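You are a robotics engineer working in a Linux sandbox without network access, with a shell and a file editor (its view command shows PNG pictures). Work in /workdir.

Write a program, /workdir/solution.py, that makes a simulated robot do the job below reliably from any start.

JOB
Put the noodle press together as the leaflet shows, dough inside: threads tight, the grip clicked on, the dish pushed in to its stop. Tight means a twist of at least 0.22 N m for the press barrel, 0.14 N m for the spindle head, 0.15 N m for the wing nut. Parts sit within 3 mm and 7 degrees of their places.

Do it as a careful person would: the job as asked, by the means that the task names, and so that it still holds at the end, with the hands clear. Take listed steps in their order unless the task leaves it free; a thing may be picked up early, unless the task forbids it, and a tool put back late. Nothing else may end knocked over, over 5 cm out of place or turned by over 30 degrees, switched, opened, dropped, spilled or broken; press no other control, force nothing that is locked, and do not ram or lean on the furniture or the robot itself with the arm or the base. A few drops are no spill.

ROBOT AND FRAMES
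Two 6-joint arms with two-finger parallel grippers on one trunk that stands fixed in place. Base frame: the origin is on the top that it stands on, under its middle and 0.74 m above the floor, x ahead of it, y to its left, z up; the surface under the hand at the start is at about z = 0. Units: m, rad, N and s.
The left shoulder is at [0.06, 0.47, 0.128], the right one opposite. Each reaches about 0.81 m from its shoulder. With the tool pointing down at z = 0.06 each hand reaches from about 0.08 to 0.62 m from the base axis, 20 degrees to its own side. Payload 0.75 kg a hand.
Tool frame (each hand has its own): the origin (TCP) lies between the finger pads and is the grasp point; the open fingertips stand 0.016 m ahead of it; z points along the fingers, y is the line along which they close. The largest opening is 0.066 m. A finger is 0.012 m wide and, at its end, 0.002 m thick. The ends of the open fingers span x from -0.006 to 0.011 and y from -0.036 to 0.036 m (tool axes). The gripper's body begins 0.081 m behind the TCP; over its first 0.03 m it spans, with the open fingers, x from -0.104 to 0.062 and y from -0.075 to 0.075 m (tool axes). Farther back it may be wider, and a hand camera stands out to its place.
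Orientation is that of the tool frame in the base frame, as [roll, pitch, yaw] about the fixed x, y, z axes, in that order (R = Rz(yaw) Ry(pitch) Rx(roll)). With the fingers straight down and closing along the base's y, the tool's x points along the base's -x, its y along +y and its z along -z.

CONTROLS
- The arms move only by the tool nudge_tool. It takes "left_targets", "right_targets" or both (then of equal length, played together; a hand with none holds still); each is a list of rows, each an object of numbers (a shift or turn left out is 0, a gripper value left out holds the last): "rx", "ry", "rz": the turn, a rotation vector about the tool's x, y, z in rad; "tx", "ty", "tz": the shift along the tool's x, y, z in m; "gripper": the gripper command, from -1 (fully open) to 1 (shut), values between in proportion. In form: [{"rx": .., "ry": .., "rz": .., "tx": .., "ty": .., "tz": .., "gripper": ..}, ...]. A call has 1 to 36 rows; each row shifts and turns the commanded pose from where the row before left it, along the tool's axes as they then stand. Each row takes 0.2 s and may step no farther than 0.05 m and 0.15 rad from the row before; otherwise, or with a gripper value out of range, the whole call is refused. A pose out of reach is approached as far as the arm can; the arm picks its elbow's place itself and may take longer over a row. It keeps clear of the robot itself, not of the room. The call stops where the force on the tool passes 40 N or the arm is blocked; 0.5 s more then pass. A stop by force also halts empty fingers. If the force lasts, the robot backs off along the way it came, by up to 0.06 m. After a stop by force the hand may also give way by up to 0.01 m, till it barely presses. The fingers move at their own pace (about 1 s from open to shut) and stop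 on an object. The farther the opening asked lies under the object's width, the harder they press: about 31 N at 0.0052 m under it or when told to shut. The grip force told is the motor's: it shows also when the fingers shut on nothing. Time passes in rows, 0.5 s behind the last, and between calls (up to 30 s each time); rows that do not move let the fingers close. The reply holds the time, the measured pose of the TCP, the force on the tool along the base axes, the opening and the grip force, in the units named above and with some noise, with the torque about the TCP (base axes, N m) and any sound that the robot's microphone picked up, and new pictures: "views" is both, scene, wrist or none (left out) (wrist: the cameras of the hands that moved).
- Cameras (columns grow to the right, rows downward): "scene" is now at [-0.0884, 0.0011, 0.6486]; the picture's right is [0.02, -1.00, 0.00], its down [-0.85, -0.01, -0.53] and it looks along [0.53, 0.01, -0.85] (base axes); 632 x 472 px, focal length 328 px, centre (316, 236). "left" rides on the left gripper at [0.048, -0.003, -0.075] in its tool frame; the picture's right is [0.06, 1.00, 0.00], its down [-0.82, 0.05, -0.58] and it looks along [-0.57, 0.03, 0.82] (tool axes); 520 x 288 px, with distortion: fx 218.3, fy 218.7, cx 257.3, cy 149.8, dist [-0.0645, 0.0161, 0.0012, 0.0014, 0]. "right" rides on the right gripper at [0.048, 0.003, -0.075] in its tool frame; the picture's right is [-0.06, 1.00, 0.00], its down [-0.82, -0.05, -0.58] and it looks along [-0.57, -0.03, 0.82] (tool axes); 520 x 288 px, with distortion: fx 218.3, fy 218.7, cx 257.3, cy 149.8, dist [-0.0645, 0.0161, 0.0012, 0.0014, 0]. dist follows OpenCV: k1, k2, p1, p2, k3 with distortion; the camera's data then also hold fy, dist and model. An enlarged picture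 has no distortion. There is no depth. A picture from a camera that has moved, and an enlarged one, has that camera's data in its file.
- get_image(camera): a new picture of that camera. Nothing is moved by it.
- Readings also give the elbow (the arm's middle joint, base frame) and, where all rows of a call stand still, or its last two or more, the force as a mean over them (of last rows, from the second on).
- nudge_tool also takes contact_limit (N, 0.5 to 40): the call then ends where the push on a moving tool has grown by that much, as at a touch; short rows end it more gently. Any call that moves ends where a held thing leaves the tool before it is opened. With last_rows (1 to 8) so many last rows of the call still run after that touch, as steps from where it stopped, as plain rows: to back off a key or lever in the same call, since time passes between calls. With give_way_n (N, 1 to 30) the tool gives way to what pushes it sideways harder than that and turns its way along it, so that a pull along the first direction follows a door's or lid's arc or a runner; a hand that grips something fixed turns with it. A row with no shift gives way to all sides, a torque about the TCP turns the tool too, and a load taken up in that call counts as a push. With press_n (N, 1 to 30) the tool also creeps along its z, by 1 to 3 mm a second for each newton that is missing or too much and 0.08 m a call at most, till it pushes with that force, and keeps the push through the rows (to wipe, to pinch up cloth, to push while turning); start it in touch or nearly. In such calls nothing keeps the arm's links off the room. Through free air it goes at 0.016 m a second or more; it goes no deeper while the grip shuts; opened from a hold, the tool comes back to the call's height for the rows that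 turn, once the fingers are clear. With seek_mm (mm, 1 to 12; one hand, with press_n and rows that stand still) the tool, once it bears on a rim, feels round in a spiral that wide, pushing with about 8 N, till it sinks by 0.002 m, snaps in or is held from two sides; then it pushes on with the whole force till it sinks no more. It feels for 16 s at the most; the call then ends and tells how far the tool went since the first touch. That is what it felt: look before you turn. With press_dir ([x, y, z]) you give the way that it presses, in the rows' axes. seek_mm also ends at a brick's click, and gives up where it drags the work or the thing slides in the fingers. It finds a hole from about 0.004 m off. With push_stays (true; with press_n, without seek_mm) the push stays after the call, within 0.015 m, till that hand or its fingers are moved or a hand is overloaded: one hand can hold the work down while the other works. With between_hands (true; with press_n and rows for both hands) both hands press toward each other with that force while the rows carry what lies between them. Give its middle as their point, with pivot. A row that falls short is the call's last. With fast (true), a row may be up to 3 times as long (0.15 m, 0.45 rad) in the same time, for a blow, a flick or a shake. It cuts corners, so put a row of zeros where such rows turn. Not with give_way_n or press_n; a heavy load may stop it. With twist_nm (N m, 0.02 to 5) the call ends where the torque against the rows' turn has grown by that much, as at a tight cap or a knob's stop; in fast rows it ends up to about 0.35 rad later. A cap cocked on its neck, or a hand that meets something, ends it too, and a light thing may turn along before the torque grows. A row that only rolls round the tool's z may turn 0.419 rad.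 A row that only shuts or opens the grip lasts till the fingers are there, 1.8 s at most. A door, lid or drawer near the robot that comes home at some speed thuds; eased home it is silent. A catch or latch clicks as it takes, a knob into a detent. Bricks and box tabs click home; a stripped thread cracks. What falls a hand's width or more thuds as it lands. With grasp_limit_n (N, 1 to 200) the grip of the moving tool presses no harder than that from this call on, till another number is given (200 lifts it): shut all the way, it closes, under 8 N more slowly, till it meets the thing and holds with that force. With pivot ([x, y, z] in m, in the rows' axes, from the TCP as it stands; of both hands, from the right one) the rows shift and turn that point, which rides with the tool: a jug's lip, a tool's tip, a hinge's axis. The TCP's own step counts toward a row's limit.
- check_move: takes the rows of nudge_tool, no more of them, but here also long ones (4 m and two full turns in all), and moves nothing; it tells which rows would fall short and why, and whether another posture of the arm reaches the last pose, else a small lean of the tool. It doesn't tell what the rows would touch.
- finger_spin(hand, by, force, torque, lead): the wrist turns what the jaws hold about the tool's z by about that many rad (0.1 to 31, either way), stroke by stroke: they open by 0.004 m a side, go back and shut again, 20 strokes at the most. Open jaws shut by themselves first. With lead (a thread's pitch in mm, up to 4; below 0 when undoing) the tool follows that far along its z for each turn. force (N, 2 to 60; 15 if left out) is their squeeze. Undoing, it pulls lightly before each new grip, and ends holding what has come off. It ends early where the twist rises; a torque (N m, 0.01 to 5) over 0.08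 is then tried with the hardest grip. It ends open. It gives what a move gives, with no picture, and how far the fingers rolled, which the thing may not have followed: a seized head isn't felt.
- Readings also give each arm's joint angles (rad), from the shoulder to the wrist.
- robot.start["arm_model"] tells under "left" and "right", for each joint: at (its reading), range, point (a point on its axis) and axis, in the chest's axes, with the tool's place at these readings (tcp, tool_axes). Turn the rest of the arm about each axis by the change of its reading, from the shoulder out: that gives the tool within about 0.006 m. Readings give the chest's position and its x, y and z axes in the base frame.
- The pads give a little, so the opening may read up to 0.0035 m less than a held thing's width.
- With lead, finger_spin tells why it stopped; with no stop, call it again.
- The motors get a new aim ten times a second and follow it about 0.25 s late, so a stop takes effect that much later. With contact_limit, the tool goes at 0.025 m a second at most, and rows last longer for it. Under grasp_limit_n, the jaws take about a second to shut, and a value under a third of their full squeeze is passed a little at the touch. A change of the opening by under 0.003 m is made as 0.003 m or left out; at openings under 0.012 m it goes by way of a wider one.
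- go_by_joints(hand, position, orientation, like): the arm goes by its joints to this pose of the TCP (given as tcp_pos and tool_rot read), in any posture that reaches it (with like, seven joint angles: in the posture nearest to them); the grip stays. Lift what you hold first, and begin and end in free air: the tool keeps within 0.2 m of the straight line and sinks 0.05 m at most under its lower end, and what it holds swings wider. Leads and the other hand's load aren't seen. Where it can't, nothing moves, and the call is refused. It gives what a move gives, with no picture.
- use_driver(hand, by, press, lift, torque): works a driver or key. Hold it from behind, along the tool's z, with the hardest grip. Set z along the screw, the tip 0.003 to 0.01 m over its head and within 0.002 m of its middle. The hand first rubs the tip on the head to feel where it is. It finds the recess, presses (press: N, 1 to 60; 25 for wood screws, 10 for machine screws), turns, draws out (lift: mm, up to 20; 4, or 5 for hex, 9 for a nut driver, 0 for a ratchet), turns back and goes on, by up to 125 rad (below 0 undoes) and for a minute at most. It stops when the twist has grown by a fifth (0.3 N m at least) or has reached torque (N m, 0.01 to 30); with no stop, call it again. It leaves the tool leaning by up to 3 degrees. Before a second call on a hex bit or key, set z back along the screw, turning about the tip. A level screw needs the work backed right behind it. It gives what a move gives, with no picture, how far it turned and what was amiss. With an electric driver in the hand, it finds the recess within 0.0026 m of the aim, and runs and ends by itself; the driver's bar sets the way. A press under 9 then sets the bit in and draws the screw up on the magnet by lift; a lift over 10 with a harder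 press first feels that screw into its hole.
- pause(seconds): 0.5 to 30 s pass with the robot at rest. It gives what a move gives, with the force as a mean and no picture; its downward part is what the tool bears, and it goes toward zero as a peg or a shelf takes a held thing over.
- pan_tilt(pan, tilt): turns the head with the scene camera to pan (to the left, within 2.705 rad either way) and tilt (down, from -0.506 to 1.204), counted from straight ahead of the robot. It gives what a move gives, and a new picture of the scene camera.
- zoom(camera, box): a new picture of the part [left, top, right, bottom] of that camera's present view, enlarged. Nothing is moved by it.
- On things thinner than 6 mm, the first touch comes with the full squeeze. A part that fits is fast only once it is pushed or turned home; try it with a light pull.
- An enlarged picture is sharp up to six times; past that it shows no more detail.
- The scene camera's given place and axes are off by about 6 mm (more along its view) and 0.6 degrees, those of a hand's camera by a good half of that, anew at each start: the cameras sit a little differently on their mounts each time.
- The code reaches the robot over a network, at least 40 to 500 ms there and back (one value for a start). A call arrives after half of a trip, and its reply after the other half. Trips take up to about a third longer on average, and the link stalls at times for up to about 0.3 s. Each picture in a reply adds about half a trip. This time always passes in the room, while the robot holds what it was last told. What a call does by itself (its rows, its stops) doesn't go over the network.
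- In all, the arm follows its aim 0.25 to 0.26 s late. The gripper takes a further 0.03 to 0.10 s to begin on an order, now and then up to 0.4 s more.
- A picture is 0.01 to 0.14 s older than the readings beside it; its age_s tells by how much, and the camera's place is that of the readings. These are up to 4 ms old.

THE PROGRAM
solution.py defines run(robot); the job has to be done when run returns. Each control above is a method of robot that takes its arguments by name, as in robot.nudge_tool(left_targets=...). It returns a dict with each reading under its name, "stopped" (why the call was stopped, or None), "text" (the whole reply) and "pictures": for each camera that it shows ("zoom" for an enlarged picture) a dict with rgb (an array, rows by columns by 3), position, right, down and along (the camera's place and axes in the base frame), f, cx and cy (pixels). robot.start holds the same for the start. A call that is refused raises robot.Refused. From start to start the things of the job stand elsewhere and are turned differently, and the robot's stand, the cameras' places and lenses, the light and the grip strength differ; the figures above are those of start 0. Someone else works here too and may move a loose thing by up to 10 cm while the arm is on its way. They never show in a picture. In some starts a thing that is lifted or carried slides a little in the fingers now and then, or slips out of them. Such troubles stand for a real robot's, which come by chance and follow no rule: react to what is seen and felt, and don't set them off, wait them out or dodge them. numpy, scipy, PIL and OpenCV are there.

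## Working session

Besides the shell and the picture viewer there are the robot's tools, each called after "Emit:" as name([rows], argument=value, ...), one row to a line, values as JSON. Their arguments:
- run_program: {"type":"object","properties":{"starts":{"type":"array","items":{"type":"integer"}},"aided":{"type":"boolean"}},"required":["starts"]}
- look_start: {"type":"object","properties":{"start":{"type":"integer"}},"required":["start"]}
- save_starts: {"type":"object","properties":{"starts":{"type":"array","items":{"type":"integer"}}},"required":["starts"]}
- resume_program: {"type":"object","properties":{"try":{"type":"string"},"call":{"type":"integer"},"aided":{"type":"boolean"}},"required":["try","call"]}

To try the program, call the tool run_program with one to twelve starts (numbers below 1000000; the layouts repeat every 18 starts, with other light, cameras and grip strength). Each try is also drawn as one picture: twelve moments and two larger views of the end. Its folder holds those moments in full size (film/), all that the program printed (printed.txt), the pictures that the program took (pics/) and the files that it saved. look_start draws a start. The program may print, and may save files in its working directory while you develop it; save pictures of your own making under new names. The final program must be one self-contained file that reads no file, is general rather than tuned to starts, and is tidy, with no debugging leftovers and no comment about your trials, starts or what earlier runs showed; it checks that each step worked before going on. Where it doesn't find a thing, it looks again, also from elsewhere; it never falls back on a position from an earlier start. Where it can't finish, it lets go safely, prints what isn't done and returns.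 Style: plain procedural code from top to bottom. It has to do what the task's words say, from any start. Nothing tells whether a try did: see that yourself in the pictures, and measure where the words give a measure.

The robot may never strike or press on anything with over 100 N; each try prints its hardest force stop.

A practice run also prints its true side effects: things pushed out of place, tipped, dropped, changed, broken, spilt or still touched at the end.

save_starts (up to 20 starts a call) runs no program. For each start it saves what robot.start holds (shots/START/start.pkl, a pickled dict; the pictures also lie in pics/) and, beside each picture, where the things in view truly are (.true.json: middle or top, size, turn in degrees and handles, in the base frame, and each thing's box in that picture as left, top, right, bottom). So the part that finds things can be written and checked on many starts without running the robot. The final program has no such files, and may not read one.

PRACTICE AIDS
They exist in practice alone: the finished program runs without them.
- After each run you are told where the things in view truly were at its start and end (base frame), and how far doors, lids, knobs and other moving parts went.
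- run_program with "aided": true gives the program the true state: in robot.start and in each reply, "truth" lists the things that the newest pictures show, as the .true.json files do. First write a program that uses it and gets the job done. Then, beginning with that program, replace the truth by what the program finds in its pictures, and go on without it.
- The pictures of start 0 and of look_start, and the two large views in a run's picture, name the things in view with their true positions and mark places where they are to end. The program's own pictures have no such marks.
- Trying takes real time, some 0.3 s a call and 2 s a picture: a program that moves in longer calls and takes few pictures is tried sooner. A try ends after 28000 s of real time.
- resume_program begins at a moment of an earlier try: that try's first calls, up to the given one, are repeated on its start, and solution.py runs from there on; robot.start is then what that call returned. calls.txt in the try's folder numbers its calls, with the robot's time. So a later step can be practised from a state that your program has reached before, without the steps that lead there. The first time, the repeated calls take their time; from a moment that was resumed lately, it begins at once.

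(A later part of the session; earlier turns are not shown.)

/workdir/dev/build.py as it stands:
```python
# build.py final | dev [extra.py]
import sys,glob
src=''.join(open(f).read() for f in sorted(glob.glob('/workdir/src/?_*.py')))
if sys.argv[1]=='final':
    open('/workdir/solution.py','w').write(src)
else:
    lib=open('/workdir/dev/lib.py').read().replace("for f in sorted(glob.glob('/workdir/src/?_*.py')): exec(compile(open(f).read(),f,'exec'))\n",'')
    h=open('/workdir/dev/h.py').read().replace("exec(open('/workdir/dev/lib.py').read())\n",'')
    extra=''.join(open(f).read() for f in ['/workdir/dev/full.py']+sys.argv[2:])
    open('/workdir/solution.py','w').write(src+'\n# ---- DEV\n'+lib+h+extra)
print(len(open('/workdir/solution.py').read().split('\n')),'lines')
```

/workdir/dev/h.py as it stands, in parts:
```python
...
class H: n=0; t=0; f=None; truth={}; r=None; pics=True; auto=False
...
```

View /workdir/runs/049_start65/film.png

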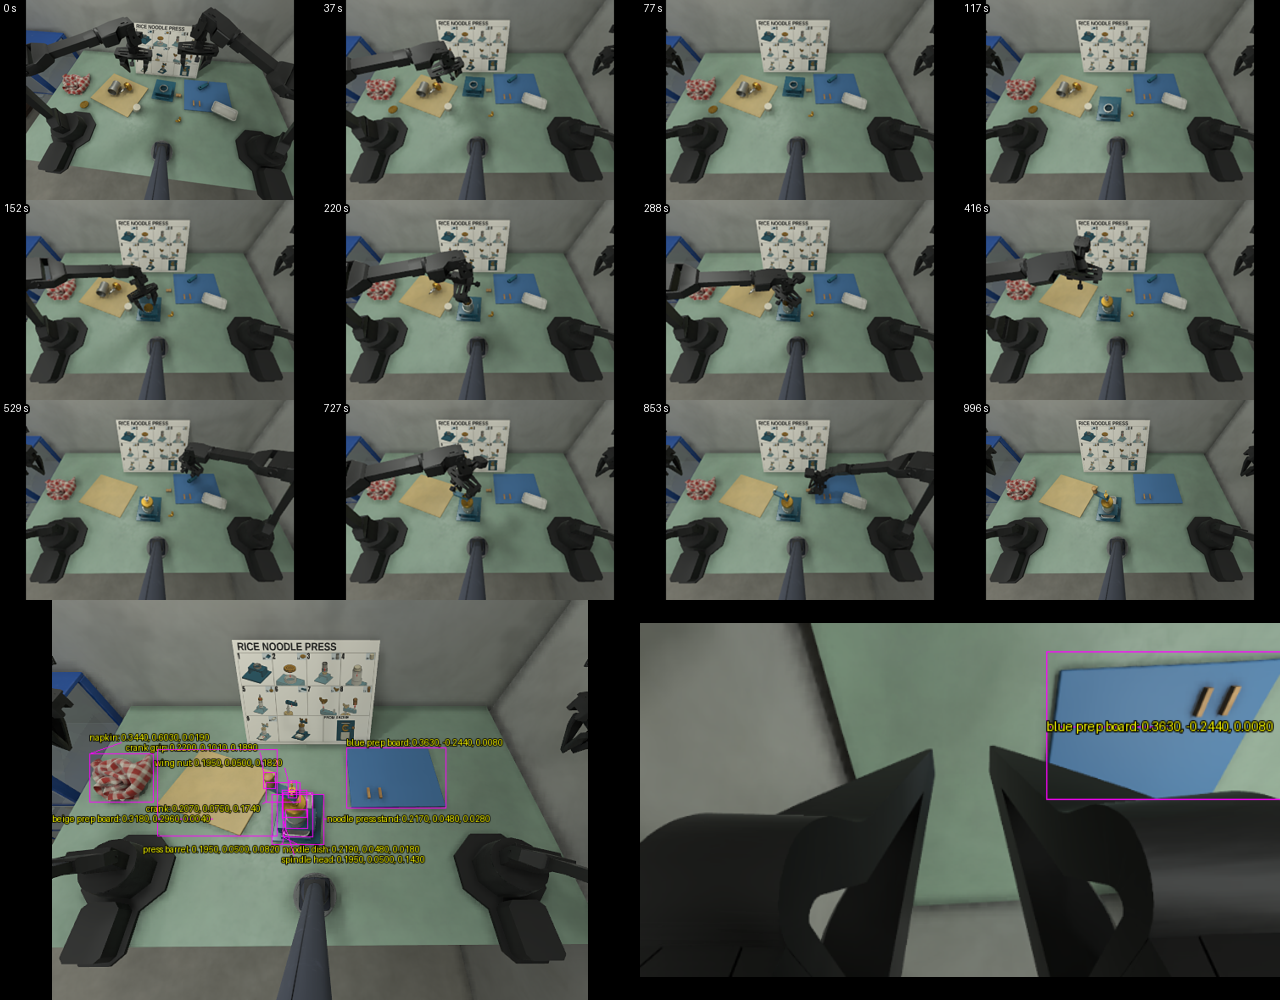

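View /workdir/runs/049_start68/film.png

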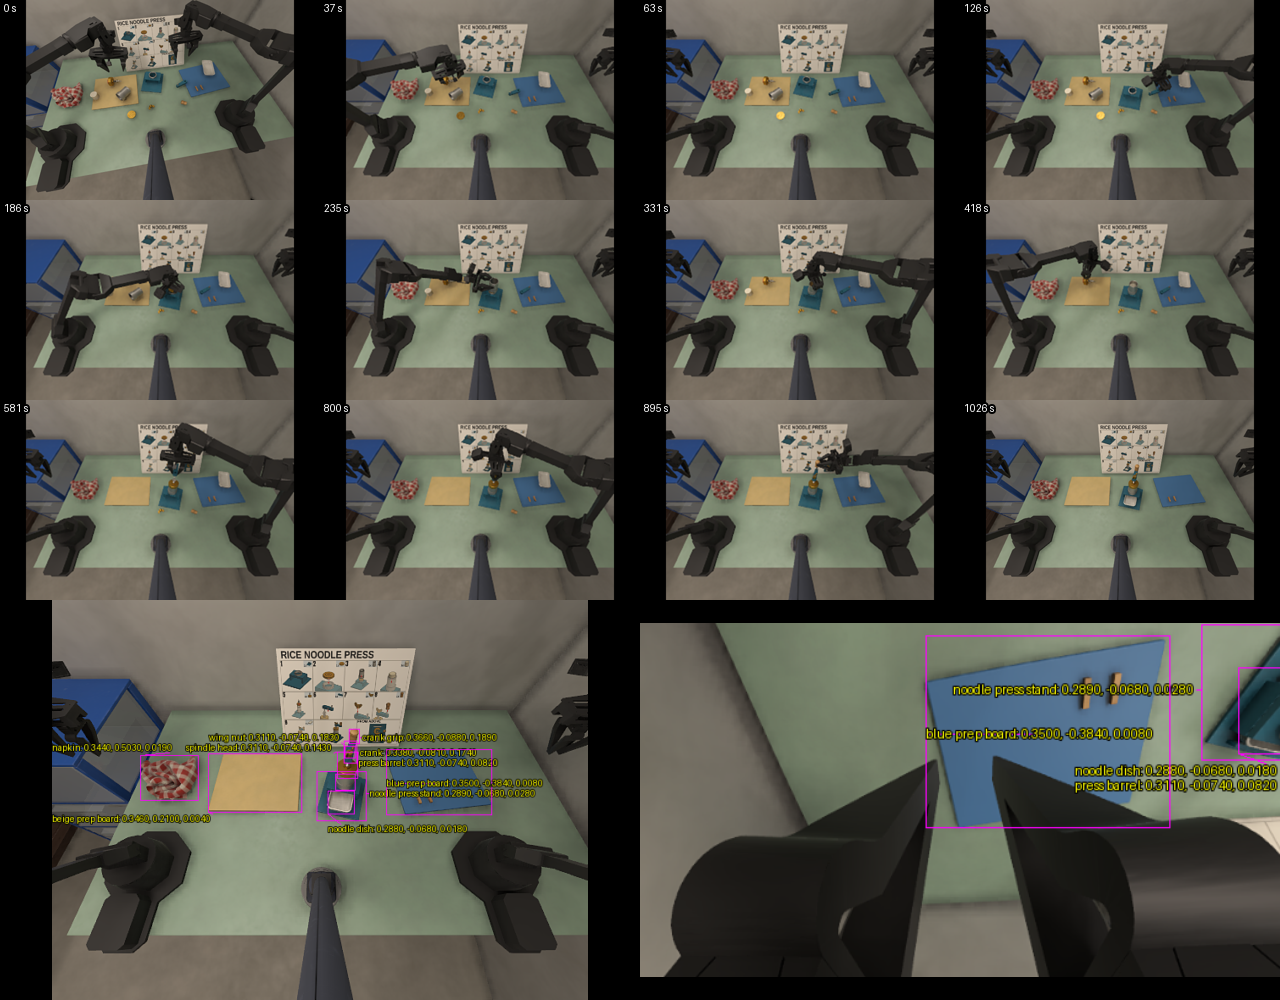

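Emit:
run_program(starts=[73,74,75,76,77,78,79,80,81,82,83,84])

```text
start 73: the program ran to its end; ended at 1361 s after 580 calls; force stops 0; side effects: none; picture: runs/050_start73/film.png
truly, at the start (base frame, m): noodle press stand middle [0.321, 0.013, 0.028], turned -84.0 degrees; noodle die middle [0.372, 0.355, 0.013], turned 10.0 degrees; dough roll middle [0.107, 0.249, 0.019], turned 68.0 degrees; crank middle [0.293, 0.148, 0.022], turned 60.0 degrees; noodle dish middle [0.229, -0.415, 0.016], turned -13.0 degrees; press barrel middle [0.287, 0.362, 0.036], turned -41.0 degrees; spindle head middle [0.349, 0.272, 0.049], turned 87.0 degrees; wing nut middle [0.347, -0.108, 0.016], turned 146.0 degrees; crank grip middle [0.215, -0.107, 0.016], turned 49.0 degrees; blue prep board middle [0.267, -0.251, 0.008], turned -87.0 degrees; noodle press leaflet middle [0.548, 0.038, 0.133], turned -89.0 degrees; beige prep board middle [0.302, 0.32, 0.004], turned -93.0 degrees
truly, at the end (base frame, m): noodle press stand middle [0.25, 0.03, 0.028], turned -80.0 degrees; noodle die middle [0.27, 0.034, 0.057], turned -103.0 degrees; crank middle [0.256, 0.057, 0.174], turned 123.0 degrees; noodle dish middle [0.248, 0.03, 0.018], turned -80.0 degrees; press barrel middle [0.271, 0.034, 0.082], turned 92.0 degrees; spindle head middle [0.271, 0.034, 0.143], turned -146.0 degrees; wing nut middle [0.271, 0.034, 0.182], turned 173.0 degrees; crank grip middle [0.24, 0.081, 0.189], turned 177.0 degrees; napkin middle [0.293, 0.603, 0.019], its own corners [[0.288, 0.617, 0.001], [0.229, 0.532, 0.001], [0.384, 0.566, 0.001], [0.348, 0.73, -0.017]], 23% lying open; beige prep board middle [0.302, 0.32, 0.004], turned -93.0 degrees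; blue prep board middle [0.266, -0.251, 0.008], turned -87.0 degrees
The noodle press is put together.

start 74: the program ran to its end; ended at 1049 s after 542 calls; force stops 0; side effects: none; picture: runs/050_start74/film.png
truly, at the start (base frame, m): noodle press stand middle [0.392, 0.032, 0.028], turned -95.0 degrees; noodle die middle [0.213, 0.285, 0.009], turned 72.0 degrees; dough roll middle [0.352, 0.182, 0.019], turned 11.0 degrees; crank middle [0.197, 0.177, 0.017], turned -143.0 degrees; noodle dish middle [0.305, -0.345, 0.018], turned -163.0 degrees; press barrel middle [0.347, 0.416, 0.036], turned -118.0 degrees; spindle head middle [0.396, 0.32, 0.049], turned 88.0 degrees; wing nut middle [0.379, -0.141, 0.017], turned 172.0 degrees; crank grip middle [0.196, -0.102, 0.011], turned 135.0 degrees; blue prep board middle [0.355, -0.205, 0.008], turned -94.0 degrees; noodle press leaflet middle [0.6, 0.09, 0.133], turned -90.0 degrees; beige prep board middle [0.348, 0.367, 0.004], turned -92.0 degrees
truly, at the end (base frame, m): noodle press stand middle [0.267, 0.037, 0.028], turned -98.0 degrees; dough roll middle [0.29, 0.033, 0.081], turned 112.0 degrees; crank middle [0.296, 0.061, 0.174], turned 76.0 degrees; noodle dish middle [0.266, 0.038, 0.018], turned 82.0 degrees; press barrel middle [0.289, 0.034, 0.082], turned 98.0 degrees; spindle head middle [0.289, 0.034, 0.143], turned 77.0 degrees; wing nut middle [0.289, 0.034, 0.183], turned 83.0 degrees; crank grip middle [0.303, 0.089, 0.189], turned -57.0 degrees; napkin middle [0.343, 0.653, 0.019], its own corners [[0.338, 0.667, 0.001], [0.279, 0.582, 0.001], [0.434, 0.616, 0.001], [0.398, 0.78, -0.017]], 23% lying open; beige prep board middle [0.348, 0.367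, 0.004], turned -92.0 degrees; blue prep board middle [0.355, -0.205, 0.008], turned -94.0 degrees
The noodle press is put together.

start 75: the program ran to its end; ended at 1125 s after 636 calls; force stops 0; side effects: none; picture: runs/050_start75/film.png
truly, at the start (base frame, m): noodle press stand middle [0.384, -0.098, 0.028], turned -72.0 degrees; noodle die middle [0.154, 0.337, 0.005], turned 101.0 degrees; dough roll middle [0.286, 0.121, 0.027], turned -132.0 degrees; crank middle [0.253, -0.279, 0.028], turned 170.0 degrees; noodle dish middle [0.274, -0.362, 0.018], turned -90.0 degrees; press barrel middle [0.293, 0.212, 0.046], turned 85.0 degrees; spindle head middle [0.375, 0.215, 0.037], turned -157.0 degrees; wing nut middle [0.402, -0.572, 0.009], turned -121.0 degrees; crank grip middle [0.484, -0.386, 0.011], turned -78.0 degrees; beige prep board middle [0.353, 0.207, 0.004], turned -95.0 degrees; blue prep board middle [0.335, -0.35, 0.008], turned -89.0 degrees; noodle press leaflet middle [0.593, -0.075, 0.133], turned -90.0 degrees
truly, at the end (base frame, m): noodle press stand middle [0.219, -0.025, 0.028], turned -82.0 degrees; dough roll middle [0.24, -0.021, 0.081], turned 147.0 degrees; crank middle [0.254, 0.002, 0.174], turned 60.0 degrees; noodle dish middle [0.217, -0.025, 0.018], turned 98.0 degrees; press barrel middle [0.24, -0.022, 0.082], turned 119.0 degrees; spindle head middle [0.24, -0.022, 0.143], turned 60.0 degrees; wing nut middle [0.24, -0.022, 0.183], turned 67.0 degrees; crank grip middle [0.269, 0.027, 0.189], turned 1.0 degrees; napkin middle [0.343, 0.503, 0.019], its own corners [[0.338, 0.517, 0.001], [0.279, 0.432, 0.001], [0.434, 0.466, 0.001], [0.398, 0.63, -0.017]], 23% lying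 open; blue prep board middle [0.327, -0.354, 0.008], turned -88.0 degrees; beige prep board middle [0.353, 0.207, 0.004], turned -95.0 degrees
the dough: the dough is not where it was
The noodle press is put together.

start 76: the program ran to its end; ended at 874 s after 399 calls; force stops 0; side effects: none; picture: runs/050_start76/film.png
truly, at the start (base frame, m): noodle press stand middle [0.304, -0.152, 0.028], turned -58.0 degrees; noodle die middle [0.099, 0.022, 0.005], turned -39.0 degrees; dough roll middle [0.122, 0.284, 0.019], turned -143.0 degrees; crank middle [0.2, -0.384, 0.033], turned 26.0 degrees; noodle dish middle [0.256, -0.528, 0.018], turned 151.0 degrees; press barrel middle [0.324, 0.222, 0.036], turned -156.0 degrees; spindle head middle [0.37, 0.142, 0.037], turned 73.0 degrees; wing nut middle [0.356, -0.288, 0.016], turned 154.0 degrees; crank grip middle [0.418, -0.457, 0.011], turned -9.0 degrees; napkin middle [0.293, 0.453, 0.019], its own corners [[0.288, 0.467, 0.001], [0.229, 0.382, 0.001], [0.384, 0.416, 0.001], [0.348, 0.58, -0.017]], 23% lying open; blue prep board middle [0.278, -0.423, 0.008], turned -82.0 degrees; noodle press leaflet middle [0.55, -0.092, 0.133], turned -89.0 degrees; beige prep board middle [0.311, 0.17, 0.004], turned -92.0 degrees; top drawer tower drawer middle [0.442, 0.83, -0.011], slid to 0.0 (shut 0.0, open 0.304)
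truly, at the end (base frame, m): noodle press stand middle [0.225, -0.076, 0.028], turned -59.0 degrees; crank middle [0.2, -0.384, 0.033], turned 26.0 degrees; noodle dish middle [0.256, -0.528, 0.018], turned 151.0 degrees; press barrel middle [0.244, -0.065, 0.082], turned 69.0 degrees; spindle head middle [0.244, -0.065, 0.143], turned 42.0 degrees; wing nut middle [0.356, -0.288, 0.016], turned 154.0 degrees; crank grip middle [0.418, -0.457, 0.011], turned -9.0 degrees; napkin middle [0.293, 0.453, 0.019], its own corners [[0.288, 0.467, 0.001], [0.229, 0.382, 0.001], [0.384, 0.416, 0.001], [0.348, 0.58, -0.017]], 23% lying open; blue prep board middle [0.278, -0.423, 0.008], turned -82.0 degrees; beige prep board middle [0.311, 0.17, 0.004], turned -92.0 degrees
truly, parts that move: top drawer tower drawer slides from 0 (shut) to 304 (open) mm: 0 at the start, 0 to 0 on the way, 0 at the end
the crank: no arm can move the crank on
the crank: no arm can move the crank on
the crank: no arm can move the crank on
the crank: no arm can move the crank on
the crank: no arm can move the crank on
the crank: no arm can move the crank on
the crank: no arm can move the crank on
the crank: no arm can move the crank on
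the crank: no arm can move the crank on
the crank: no arm can move the crank on
Not done: the crank, the wing nut, the grip, the dish, the last look

start 77: the program ran to its end; ended at 1073 s after 603 calls; force stops 0; side effects: none; picture: runs/050_start77/film.png
truly, at the start (base frame, m): noodle press stand middle [0.427, -0.063, 0.028], turned 66.0 degrees; noodle die middle [0.61, 0.185, 0.005], turned 82.0 degrees; dough roll middle [0.276, 0.34, 0.027], turned 58.0 degrees; crank middle [0.508, -0.282, 0.01], turned -91.0 degrees; noodle dish middle [0.281, -0.381, 0.018], turned 63.0 degrees; press barrel middle [0.382, 0.165, 0.036], turned 10.0 degrees; spindle head middle [0.369, 0.248, 0.037], turned -11.0 degrees; wing nut middle [0.452, -0.431, 0.016], turned -103.0 degrees; crank grip middle [0.393, -0.212, 0.019], turned 68.0 degrees; beige prep board middle [0.349, 0.216, 0.004], turned -93.0 degrees; blue prep board middle [0.365, -0.311, 0.008], turned -90.0 degrees; noodle press leaflet middle [0.643, -0.075, 0.133], turned -90.0 degrees
truly, at the end (base frame, m): noodle press stand middle [0.247, -0.034, 0.028], turned 57.0 degrees; noodle die middle [0.228, -0.022, 0.057], turned 11.0 degrees; dough roll middle [0.228, -0.023, 0.081], turned 136.0 degrees; crank middle [0.207, -0.039, 0.174], turned -142.0 degrees; noodle dish middle [0.248, -0.034, 0.018], turned 57.0 degrees; press barrel middle [0.228, -0.022, 0.082], turned 34.0 degrees; spindle head middle [0.228, -0.022, 0.143], turned 39.0 degrees; wing nut middle [0.228, -0.022, 0.182], turned 169.0 degrees; crank grip middle [0.184, -0.057, 0.189], turned -19.0 degrees; napkin middle [0.393, 0.503, 0.019], its own corners [[0.388, 0.517, 0.001], [0.329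, 0.432, 0.001], [0.484, 0.466, 0.001], [0.448, 0.63, -0.017]], 23% lying open; blue prep board middle [0.367, -0.313, 0.008], turned -90.0 degrees; beige prep board middle [0.349, 0.216, 0.004], turned -93.0 degrees
The noodle press is put together.

start 78: the program ran to its end; ended at 1167 s after 605 calls; force stops 0; side effects: none; picture: runs/050_start78/film.png
truly, at the start (base frame, m): noodle press stand middle [0.426, 0.102, 0.028], turned -89.0 degrees; noodle die middle [0.243, 0.32, 0.005], turned -81.0 degrees; dough roll middle [0.376, 0.226, 0.027], turned 51.0 degrees; crank middle [0.293, -0.06, 0.01], turned -174.0 degrees; noodle dish middle [0.286, -0.376, 0.018], turned 63.0 degrees; press barrel middle [0.352, 0.357, 0.046], turned 90.0 degrees; spindle head middle [0.437, 0.365, 0.037], turned 27.0 degrees; wing nut middle [0.228, -0.267, 0.008], turned -18.0 degrees; crank grip middle [0.524, -0.103, 0.011], turned -152.0 degrees; blue prep board middle [0.361, -0.237, 0.008], turned -93.0 degrees; beige prep board middle [0.412, 0.356, 0.004], turned -90.0 degrees; noodle press leaflet middle [0.643, 0.075, 0.133], turned -90.0 degrees
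truly, at the end (base frame, m): noodle press stand middle [0.275, 0.048, 0.028], turned -87.0 degrees; noodle die middle [0.297, 0.049, 0.057], turned -98.0 degrees; dough roll middle [0.297, 0.048, 0.081], turned 30.0 degrees; crank middle [0.301, 0.076, 0.174], turned 81.0 degrees; noodle dish middle [0.273, 0.048, 0.018], turned -87.0 degrees; press barrel middle [0.297, 0.049, 0.082], turned 116.0 degrees; spindle head middle [0.297, 0.049, 0.143], turned 173.0 degrees; wing nut middle [0.297, 0.049, 0.182], turned 81.0 degrees; crank grip middle [0.306, 0.105, 0.189], turned -69.0 degrees; napkin middle [0.394, 0.653, 0.019], its own corners [[0.389, 0.667, 0.001], [0.329, 0.582, 0.001], [0.484, 0.616, 0.001], [0.448, 0.78, -0.017]], 23% lying open; beige prep board middle [0.412, 0.356, 0.004], turned -90.0 degrees; blue prep board middle [0.364, -0.233, 0.008], turned -94.0 degrees
The noodle press is put together.

start 79: the program ran to its end; ended at 1109 s after 573 calls; force stops 0; side effects: none; picture: runs/050_start79/film.png
truly, at the start (base frame, m): noodle press stand middle [0.422, 0.043, 0.028], turned 112.0 degrees; noodle die middle [0.408, 0.181, 0.013], turned 78.0 degrees; dough roll middle [0.178, 0.179, 0.019], turned 123.0 degrees; crank middle [0.37, -0.449, 0.017], turned 137.0 degrees; noodle dish middle [0.481, -0.362, 0.018], turned -164.0 degrees; press barrel middle [0.374, 0.324, 0.036], turned -93.0 degrees; spindle head middle [0.455, 0.255, 0.049], turned 88.0 degrees; wing nut middle [0.339, -0.086, 0.009], turned -23.0 degrees; crank grip middle [0.498, -0.15, 0.019], turned -125.0 degrees; blue prep board middle [0.403, -0.273, 0.008], turned -89.0 degrees; beige prep board middle [0.407, 0.302,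 0.004], turned -92.0 degrees; noodle press leaflet middle [0.642, 0.012, 0.133], turned -90.0 degrees
truly, at the end (base frame, m): noodle press stand middle [0.206, 0.012, 0.028], turned 86.0 degrees; noodle die middle [0.184, 0.014, 0.057], turned -119.0 degrees; crank middle [0.163, 0.032, 0.174], turned 139.0 degrees; noodle dish middle [0.207, 0.012, 0.018], turned 85.0 degrees; press barrel middle [0.184, 0.014, 0.082], turned 5.0 degrees; spindle head middle [0.184, 0.014, 0.143], turned -40.0 degrees; wing nut middle [0.184, 0.014, 0.183], turned 161.0 degrees; crank grip middle [0.141, 0.051, 0.189], turned -15.0 degrees; napkin middle [0.394, 0.603, 0.019], its own corners [[0.389, 0.617, 0.001], [0.329, 0.532, 0.001], [0.484, 0.566, 0.001], [0.448, 0.73, -0.017]], 23% lying open; beige prep board middle [0.405, 0.302, 0.004], turned -93.0 degrees; blue prep board middle [0.403, -0.273, 0.008], turned -89.0 degrees
the die: the stand is not where it was
The noodle press is put together.

start 80: the program ran to its end; ended at 1388 s after 777 calls; force stops 0; side effects: none; picture: runs/050_start80/film.png
truly, at the start (base frame, m): noodle press stand middle [0.321, 0.087, 0.028], turned -25.0 degrees; noodle die middle [0.352, 0.451, 0.013], turned 104.0 degrees; dough roll middle [0.361, 0.248, 0.027], turned -34.0 degrees; crank middle [0.128, -0.259, 0.025], turned 77.0 degrees; noodle dish middle [0.261, -0.342, 0.017], turned 151.0 degrees; press barrel middle [0.241, 0.338, 0.036], turned -146.0 degrees; spindle head middle [0.329, 0.343, 0.037], turned 78.0 degrees; wing nut middle [0.417, -0.174, 0.009], turned -104.0 degrees; crank grip middle [0.298, -0.101, 0.019], turned -157.0 degrees; blue prep board middle [0.239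, -0.194, 0.008], turned -94.0 degrees; noodle press leaflet middle [0.542, 0.086, 0.133], turned -87.0 degrees; beige prep board middle [0.295, 0.357, 0.004], turned -89.0 degrees
truly, at the end (base frame, m): noodle press stand middle [0.266, 0.059, 0.028], turned -29.0 degrees; noodle die middle [0.276, 0.077, 0.061], turned 20.0 degrees; dough roll middle [0.276, 0.079, 0.085], turned 4.0 degrees; crank middle [0.28, 0.106, 0.175], turned 82.0 degrees; noodle dish middle [0.265, 0.057, 0.018], turned -29.0 degrees; press barrel middle [0.276, 0.078, 0.082], turned 7.0 degrees; spindle head middle [0.276, 0.078, 0.144], turned 174.0 degrees; wing nut middle [0.276, 0.078, 0.184], turned 163.0 degrees; crank grip middle [0.284, 0.134, 0.19], turned 180.0 degrees; beige prep board middle [0.295, 0.357, 0.004], turned -89.0 degrees; napkin middle [0.293, 0.653, 0.019], its own corners [[0.288, 0.667, 0.001], [0.229, 0.582, 0.001], [0.384, 0.616, 0.001], [0.348, 0.78, -0.017]], 23% lying open; blue prep board middle [0.241, -0.198, 0.008], turned -93.0 degrees
the die: stopped in row 19 (left hand): the held thing left the tool; the commanded pose is now the measured one
the die: stopped in row 11 (left hand): the held thing left the tool; the commanded pose is now the measured one
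The noodle press is put together.

start 81: the program ran to its end; ended at 1156 s after 651 calls; force stops 0; side effects: none; picture: runs/050_start81/film.png
truly, at the start (base frame, m): noodle press stand middle [0.348, -0.025, 0.028], turned -90.0 degrees; noodle die middle [0.321, 0.083, 0.005], turned -90.0 degrees; dough roll middle [0.332, 0.363, 0.027], turned -136.0 degrees; crank middle [0.261, -0.123, 0.017], turned -172.0 degrees; noodle dish middle [0.402, -0.428, 0.018], turned -40.0 degrees; press barrel middle [0.288, 0.26, 0.046], turned 90.0 degrees; spindle head middle [0.387, 0.239, 0.037], turned 61.0 degrees; wing nut middle [0.195, -0.189, 0.009], turned 130.0 degrees; crank grip middle [0.366, -0.104, 0.011], turned -99.0 degrees; beige prep board middle [0.348, 0.26, 0.004], turned -90.0 degrees; blue prep board middle [0.359, -0.311, 0.008], turned -89.0 degrees; noodle press leaflet middle [0.593, -0.025, 0.133], turned -90.0 degrees
truly, at the end (base frame, m): noodle press stand middle [0.245, -0.038, 0.028], turned -93.0 degrees; noodle die middle [0.267, -0.039, 0.057], turned 127.0 degrees; dough roll middle [0.267, -0.039, 0.081], turned 50.0 degrees; crank middle [0.288, -0.058, 0.174], turned -43.0 degrees; noodle dish middle [0.244, -0.038, 0.018], turned -93.0 degrees; press barrel middle [0.267, -0.039, 0.082], turned 176.0 degrees; spindle head middle [0.267, -0.039, 0.143], turned 48.0 degrees; wing nut middle [0.267, -0.039, 0.182], turned 77.0 degrees; crank grip middle [0.309, -0.077, 0.189], turned 122.0 degrees; napkin middle [0.343, 0.553, 0.019], its own corners [[0.338, 0.567, 0.001], [0.279, 0.482, 0.001], [0.434, 0.516, 0.001], [0.398, 0.68, -0.017]], 23% lying open; blue prep board middle [0.359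, -0.311, 0.008], turned -89.0 degrees; beige prep board middle [0.348, 0.26, 0.004], turned -90.0 degrees
the dish: stopped in row 6 (right hand): the held thing left the tool; the commanded pose is now the measured one
The noodle press is put together.

start 82: the program ran to its end; ended at 1230 s after 554 calls; force stops 0; side effects: none; picture: runs/050_start82/film.png
truly, at the start (base frame, m): noodle press stand middle [0.439, 0.031, 0.028], turned -94.0 degrees; noodle die middle [0.359, 0.196, 0.009], turned 95.0 degrees; dough roll middle [0.29, 0.462, 0.027], turned 117.0 degrees; crank middle [0.262, -0.174, 0.017], turned -119.0 degrees; noodle dish middle [0.28, -0.342, 0.018], turned -146.0 degrees; press barrel middle [0.34, 0.35, 0.046], turned 92.0 degrees; spindle head middle [0.438, 0.348, 0.037], turned -64.0 degrees; wing nut middle [0.26, -0.031, 0.009], turned 133.0 degrees; crank grip middle [0.341, -0.148, 0.019], turned 61.0 degrees; beige prep board middle [0.4, 0.352, 0.004], turned -88.0 degrees; blue prep board middle [0.395, -0.259, 0.008], turned -97.0 degrees; noodle press leaflet middle [0.643, 0.025, 0.133], turned -90.0 degrees; napkin middle [0.394, 0.603, 0.019], its own corners [[0.389, 0.617, 0.001], [0.329, 0.532, 0.001], [0.484, 0.566, 0.001], [0.448, 0.73, -0.017]], 23% lying open
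truly, at the end (base frame, m): noodle press stand middle [0.261, 0.041, 0.028], turned -94.0 degrees; noodle die middle [0.284, 0.039, 0.057], turned 62.0 degrees; dough roll middle [0.284, 0.039, 0.081], turned -29.0 degrees; crank middle [0.291, 0.066, 0.174], turned 74.0 degrees; noodle dish middle [0.26, 0.042, 0.018], turned 86.0 degrees; press barrel middle [0.283, 0.04, 0.082], turned -83.0 degrees; spindle head middle [0.283, 0.04, 0.143], turned 76.0 degrees; wing nut middle [0.283, 0.04, 0.183], turned 36.0 degrees; crank grip middle [0.298, 0.094, 0.189], turned -70.0 degrees; napkin middle [0.394, 0.603, 0.019], its own corners [[0.389, 0.617, 0.001], [0.329, 0.532, 0.001], [0.484, 0.566, 0.001], [0.448, 0.73, -0.017]], 23% lying open; beige prep board middle [0.4, 0.352, 0.004], turned -88.0 degrees; blue prep board middle [0.396, -0.259, 0.008], turned -97.0 degrees
The noodle press is put together.

start 83: the program ran to its end; ended at 1182 s after 553 calls; force stops 0; side effects: none; picture: runs/050_start83/film.png
truly, at the start (base frame, m): noodle press stand middle [0.373, 0.023, 0.028], turned 85.0 degrees; noodle die middle [0.211, 0.482, 0.005], turned -52.0 degrees; dough roll middle [0.216, 0.165, 0.023], turned 97.0 degrees; crank middle [0.426, -0.227, 0.025], turned -53.0 degrees; noodle dish middle [0.256, -0.327, 0.018], turned 155.0 degrees; press barrel middle [0.334, 0.327, 0.036], turned -90.0 degrees; spindle head middle [0.329, 0.262, 0.037], turned -126.0 degrees; wing nut middle [0.177, -0.077, 0.009], turned 139.0 degrees; crank grip middle [0.338, -0.069, 0.011], turned 172.0 degrees; beige prep board middle [0.318, 0.296, 0.004], turned -111.0 degrees; blue prep board middle [0.363, -0.244, 0.008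], turned -90.0 degrees; noodle press leaflet middle [0.593, 0.025, 0.133], turned -90.0 degrees
truly, at the end (base frame, m): noodle press stand middle [0.228, 0.041, 0.028], turned 81.0 degrees; crank middle [0.216, 0.07, 0.174], turned 67.0 degrees; noodle dish middle [0.23, 0.041, 0.018], turned 81.0 degrees; press barrel middle [0.206, 0.044, 0.082], turned -175.0 degrees; spindle head middle [0.206, 0.044, 0.143], turned 158.0 degrees; wing nut middle [0.206, 0.044, 0.182], turned -179.0 degrees; crank grip middle [0.228, 0.097, 0.189], turned -20.0 degrees; napkin middle [0.344, 0.603, 0.019], its own corners [[0.339, 0.617, 0.001], [0.279, 0.532, 0.001], [0.434, 0.566, 0.001], [0.398, 0.73, -0.017]], 23% lying open; beige prep board middle [0.318, 0.296, 0.004], turned -111.0 degrees; blue prep board middle [0.363, -0.244, 0.008], turned -90.0 degrees
the die: the die is not where it was
The noodle press is put together.

start 84: the program ran to its end; ended at 1078 s after 535 calls; force stops 0; side effects: none; picture: runs/050_start84/film.png
truly, at the start (base frame, m): noodle press stand middle [0.436, -0.124, 0.028], turned 82.0 degrees; noodle die middle [0.166, 0.34, 0.005], turned -160.0 degrees; dough roll middle [0.267, 0.147, 0.027], turned 148.0 degrees; crank middle [0.291, -0.071, 0.017], turned 110.0 degrees; noodle dish middle [0.42, -0.484, 0.018], turned 102.0 degrees; press barrel middle [0.371, 0.271, 0.036], turned 87.0 degrees; spindle head middle [0.403, 0.194, 0.049], turned 96.0 degrees; wing nut middle [0.352, -0.286, 0.016], turned 33.0 degrees; crank grip middle [0.533, -0.273, 0.011], turned -124.0 degrees; blue prep board middle [0.381, -0.381, 0.008], turned -83.0 degrees; beige prep board middle [0.349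, 0.233, 0.004], turned -84.0 degrees; noodle press leaflet middle [0.65, -0.052, 0.133], turned -91.0 degrees
truly, at the end (base frame, m): noodle press stand middle [0.253, -0.027, 0.028], turned 74.0 degrees; dough roll middle [0.231, -0.021, 0.081], turned -170.0 degrees; crank middle [0.212, -0.04, 0.174], turned -136.0 degrees; noodle dish middle [0.254, -0.027, 0.018], turned 74.0 degrees; press barrel middle [0.232, -0.021, 0.082], turned 44.0 degrees; spindle head middle [0.232, -0.021, 0.143], turned 136.0 degrees; wing nut middle [0.232, -0.021, 0.183], turned -161.0 degrees; crank grip middle [0.191, -0.061, 0.189], turned -88.0 degrees; napkin middle [0.394, 0.503, 0.019], its own corners [[0.389, 0.517, 0.001], [0.329, 0.432, 0.001], [0.484, 0.466, 0.001], [0.448, 0.63, -0.017]], 23% lying open; blue prep board middle [0.385, -0.377, 0.008], turned -84.0 degrees; beige prep board middle [0.349, 0.233, 0.004], turned -84.0 degrees
The noodle press is put together.
```

```bash
cd /workdir; cat /tmp/seq.py; cp /tmp/seq.py dev/seq.py; python /tmp/seq.py 050_start80 40 200 | head -170 | cut -c1-110
```

```text
import sys,glob,json
run=sys.argv[1]; a,b=int(sys.argv[2]),int(sys.argv[3])
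calls=[l.split() for l in open(f'/workdir/runs/{run}/calls.txt')]
Z=sorted(glob.glob(f'/workdir/runs/{run}/pics/*_zoom.json'),key=lambda f:int(f.split('/')[-1].split('_')[0])); k=0; out=[]
for c in calls:
    n=int(c[0])
    if c[3]=='zoom':
        j=json.load(open(Z[k])); k+=1; p=j['position']
        if a<=n<=b: out.append('%d:%s'%(n,'S' if p[2]>0.6 else '(%.0f,%.0f,%.0f)'%(p[0]*100,p[1]*100,p[2]*100)))
    elif a<=n<=b: out.append('.')
print(' '.join(out).replace(' .','.'))
if len(sys.argv)>4:
    sys.path.insert(0,'/workdir/dev'); from util import grid; from PIL import Image; import numpy as np
    N=[int(x) for x in sys.argv[4].split(',')]; idx={}; k=0
    for c in calls:
        if c[3]=='zoom': idx[int(c[0])]=Z[k][:-5]+'.png'; k+=1
    grid([np.array(Image.open(idx[n]).convert('RGB').resize((520,int(520*Image.open(idx[n]).size[1]/Image.open(idx[n]).size[0]))))[:330] if False else np.array(Image.open(idx[n]).convert('RGB')) for n in N],'/tmp/a.png',3,float(sys.argv[5]) if len(sys.argv)>5 else 0.8,labels=[str(n) for n in N])
... 43:(30,14,20). 45:(31,14,16)....... 53:(25,11,19). 55:S 56:S.. 59:(37,50,17). 61:(37,49,13)... 65:(37,49,1
```

View /workdir/runs/050_start76/film.png

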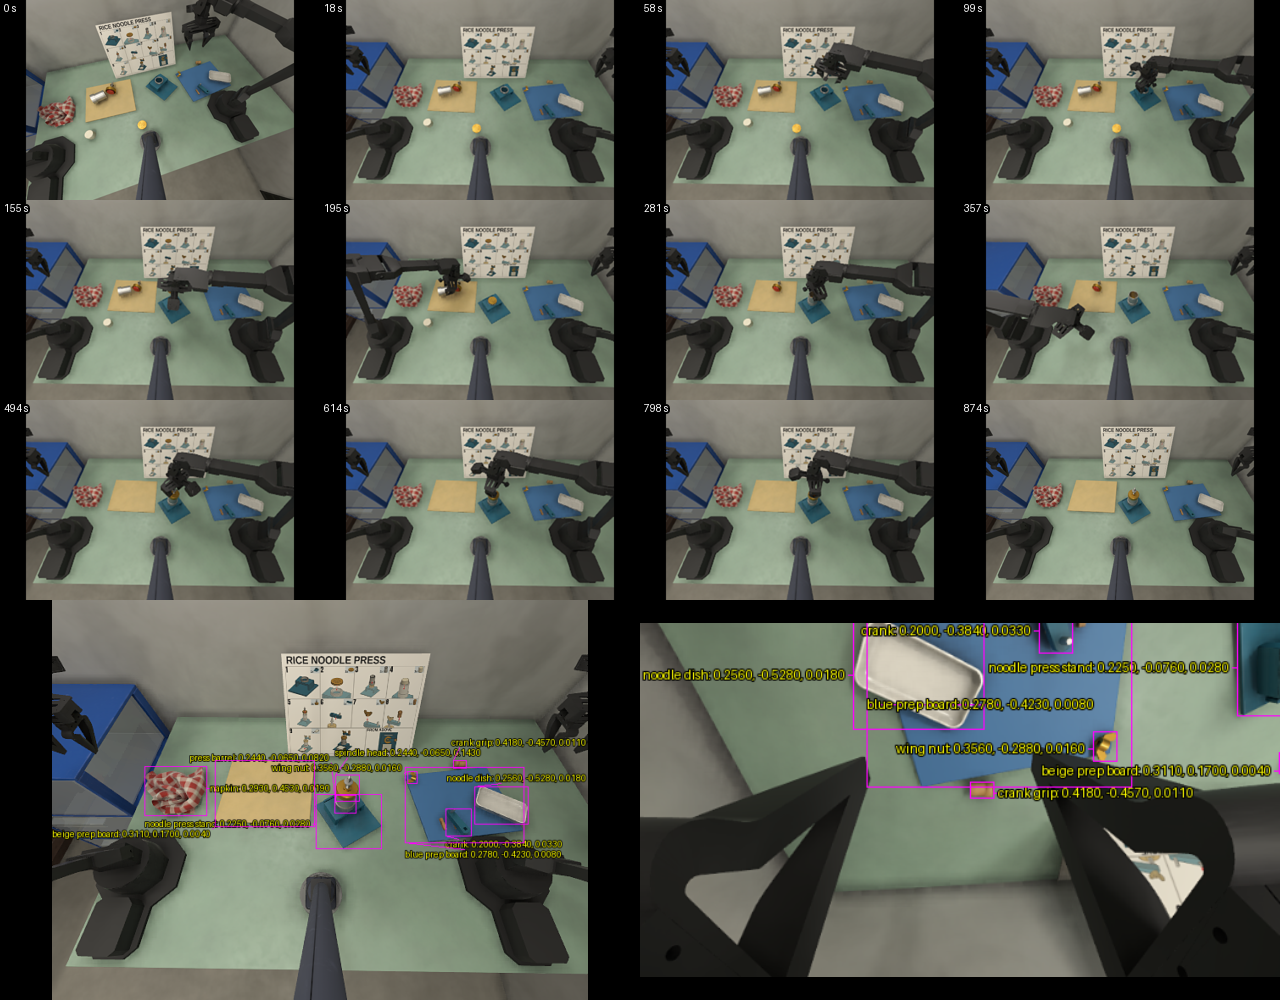

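```bash
cd /workdir; python dev/seq.py 050_start80 40 215; echo; python dev/seq.py 050_start76 1 399
```

```text
... 43:(30,14,20). 45:(31,14,16)....... 53:(25,11,19). 55:S 56:S.. 59:(37,50,17). 61:(37,49,13)... 65:(37,49,14).... 70:S 71:S 72:S 73:S 74:S... 78:(34,12,16). 80:(34,12,12).... 85:(34,12,12).... 90:S 91:S 92:S... 96:(39,23,16). 98:(40,23,12)... 102:(40,23,12).. 105:(22,7,16)... 109:(22,7,15)... 113:(22,7,15)..... 119:(22,7,14)... 123:(22,7,18). 125:S 126:S... 130:(11,23,9). 132:(14,24,7).... 137:(16,26,9). 139:(29,9,21)... 143:(29,9,21). 145:(29,9,20).... 150:(29,9,20).. 153:(29,10,21) 154:S. 156:(29,10,20)...... 163:(29,9,20).. 166:(29,10,20) 167:S. 169:(29,10,20)...... 176:(29,10,19)... 180:(31,12,21).. 183:(28,3,25). 185:(28,2,21)........ 194:(31,4,18)...... 201:(31,4,18)............. 215:(23,9,17)

... 4:S 5:S 6:S 7:S 8:S 9:S 10:S 11:S 12:S 13:S 14:S 15:S 16:S 17:S 18:S. 20:(17,22,27). 22:(24,33,28). 24:(25,12,23). 26:(17,10,23).. 29:(17,-21,27). 31:(24,-32,28). 33:(25,-11,24). 35:(17,-9,23). 37:S 38:S... 42:(28,-17,20). 44:(28,-17,16)......... 54:(20,-9,19). 56:S 57:S... 61:(9,3,17). 63:(8,3,13)..... 69:(7,3,14).. 72:(26,-7,17). 74:(26,-7,16)... 78:(26,-7,16).. 81:(26,-7,16)... 85:(24,-7,19). 87:S 88:S.. 91:(33,19,19). 93:(32,21,15)..... 99:(32,22,16).. 102:(29,2,10).. 105:(29,2,10) 106:S. 108:(29,2,10) 109:S........ 118:(29,2,8)... 122:(30,5,10).... 127:(28,-4,25). 129:(28,-3,21)........ 138:(25,-2,18)...... 145:(24,-1,18).............. 160:(24,-11,18).. 163:S 164:S... 168:(10,26,19). 170:(11,27,15).... 175:(12,28,16). 177:(24,-6,26)... 181:(24,-6,25). 183:(24,-6,25)......... 193:(25,-6,22).... 198:S 199:S 200:S 201:S... 205:(30,16,19). 207:(30,16,15)... 211:(30,16,15).. 214:(28,0,10). 216:(28,0,10)... 220:(28,0,9)..... 226:(28,0,8)... 230:(30,3,8).....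 236:(28,-3,23). 238:(28,-3,22)....... 246:(25,-2,20)...... 253:(24,-2,21)............ 266:(26,-10,20).. 269:S 270:S... 274:(22,-11,22) 275:(22,-11,22). 277:(24,-12,22) 278:(24,-12,22)... 282:S 283:S... 287:(22,-11,22) 288:(22,-11,22). 290:(24,-11,22) 291:(24,-11,22)... 295:S 296:S... 300:(21,-10,22) 301:(21,-10,22). 303:(23,-11,22) 304:(23,-11,22)... 308:S 309:S... 313:(22,-11,23) 314:(22,-11,23). 316:(24,-11,22) 317:(24,-11,22)... 321:S 322:S.... 327:(22,-11,23) 328:(22,-11,23). 330:(24,-11,23) 331:(24,-11,22)... 335:S 336:S... 340:(22,-11,22) 341:(22,-11,22). 343:(24,-12,22) 344:(24,-12,22)... 348:S 349:S... 353:(22,-11,23) 354:(22,-11,23). 356:(24,-11,23) 357:(24,-11,23)... 361:S 362:S... 366:(22,-10,23) 367:(22,-10,23). 369:(24,-11,22) 370:(24,-11,22)... 374:S 375:S... 379:(21,-11,22) 380:(21,-11,22). 382:(23,-11,22) 383:(23,-11,22)... 387:S 388:S... 392:(22,-11,23) 393:(22,-11,23). 395:(24,-11,22) 396:(24,-11,22)...
```

```bash
cd /workdir; python dev/seq.py 050_start80 0 0 61,65,72,74,80,85,92,96,98,105,113,123 0.75
```

```text
(no output)
```

View /tmp/a.png

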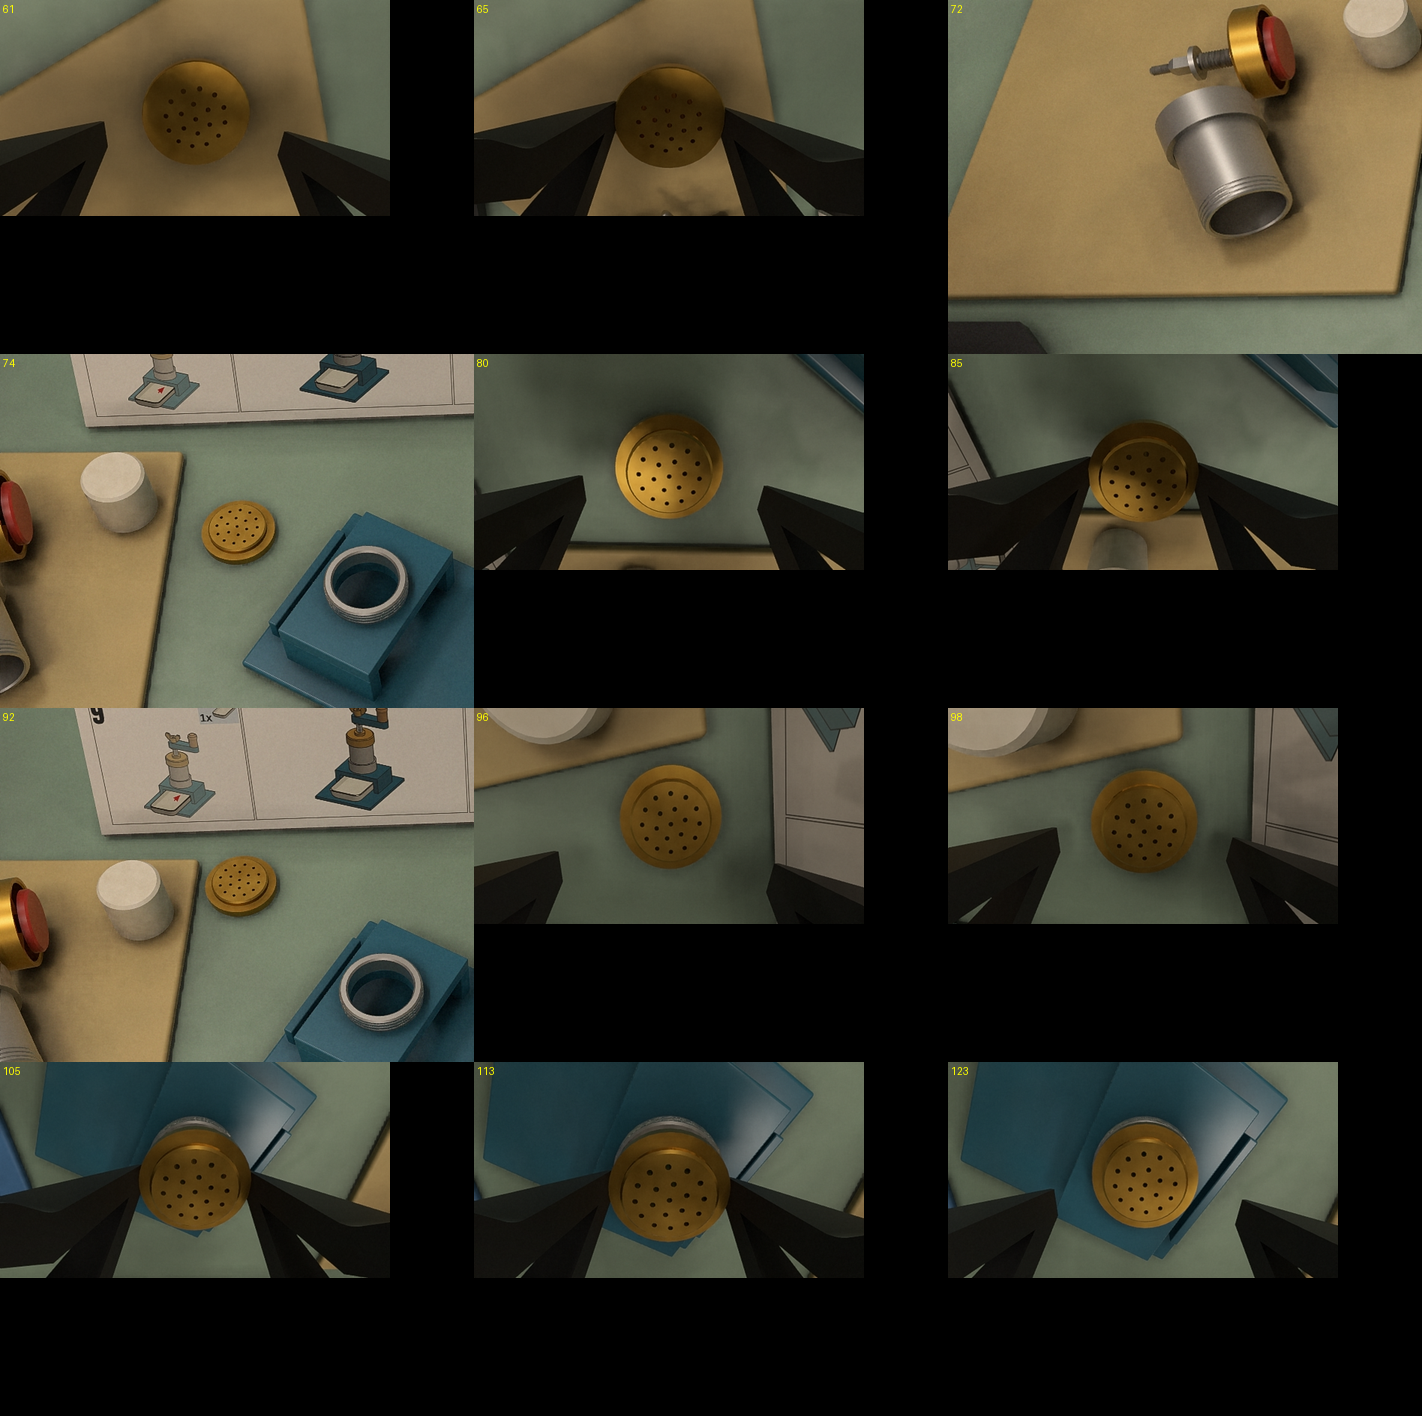

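```bash
cd /workdir; cat > /tmp/x1.py <<'EOF'
H.stop='the die'
EOF
python dev/build.py dev /tmp/x1.py; cat dev/replay.py | head -40; cat dev/lib.py | head -30
```

```text
2425 lines
exec(open('/workdir/dev/h.py').read())
import json
H.f=sys.stdout; H.pics=False
def picture(f):
    j=json.load(open(f[:-4]+'.json')); j['rgb']=np.array(Image.open(f).convert('RGB')); return j
def view_from(f,camera):
    v=make_view(picture(f)); v['camera']=camera; v['pose']=camera_of(camera)[0]; return v
def view_of(run,n,camera):
    """the n-th call of a run, a zoom"""
    calls=[l.split() for l in open(f'/workdir/runs/{run}/calls.txt')]
    k=sum(c[3]=='zoom' for c in calls if int(c[0])<=n)
    assert calls[n-1][3]=='zoom'
    return view_from(sorted(glob.glob(f'/workdir/runs/{run}/pics/*_zoom.png'),key=lambda f:int(f.split('/')[-1].split('_')[0]))[k-1],camera)
import sys,os,pickle,time,glob
os.environ['OMP_NUM_THREADS']='1'; os.environ['OPENBLAS_NUM_THREADS']='1'
sys.path.insert(0,'/workdir/dev')
for f in sorted(glob.glob('/workdir/src/?_*.py')): exec(compile(open(f).read(),f,'exec'))
np.set_printoptions(suppress=True,linewidth=200)
FULL={'stand':'noodle press stand','die':'noodle die','dough':'dough roll','crank':'crank','dish':'noodle dish','barrel':'press barrel','head':'spindle head','nut':'wing nut','grip':'crank grip','beige':'beige prep board','blue':'blue prep board'}
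def draw(view,bodies,others=(),k=1.0):
    im=view['rgb'].astype(float); im=np.clip(np.sqrt(im/np.percentile(im,85))*190,0,255)
    if k!=1: im=cv2.warpAffine(im,np.array([[k,0,0],[0,k,0]],float),tuple(int(x) for x in view['size']*k),flags=cv2.INTER_CUBIC)
    im=np.ascontiguousarray(np.clip(im,0,255).astype(np.uint8))
    for b in bodies:
        _,px,_=outline(view,b,[*bodies,*others],5/k)
        for u in px*k: cv2.circle(im,(int(u[0]*16),int(u[1]*16)),12,(255,0,255),-1,cv2.LINE_AA,4)
    return im
```

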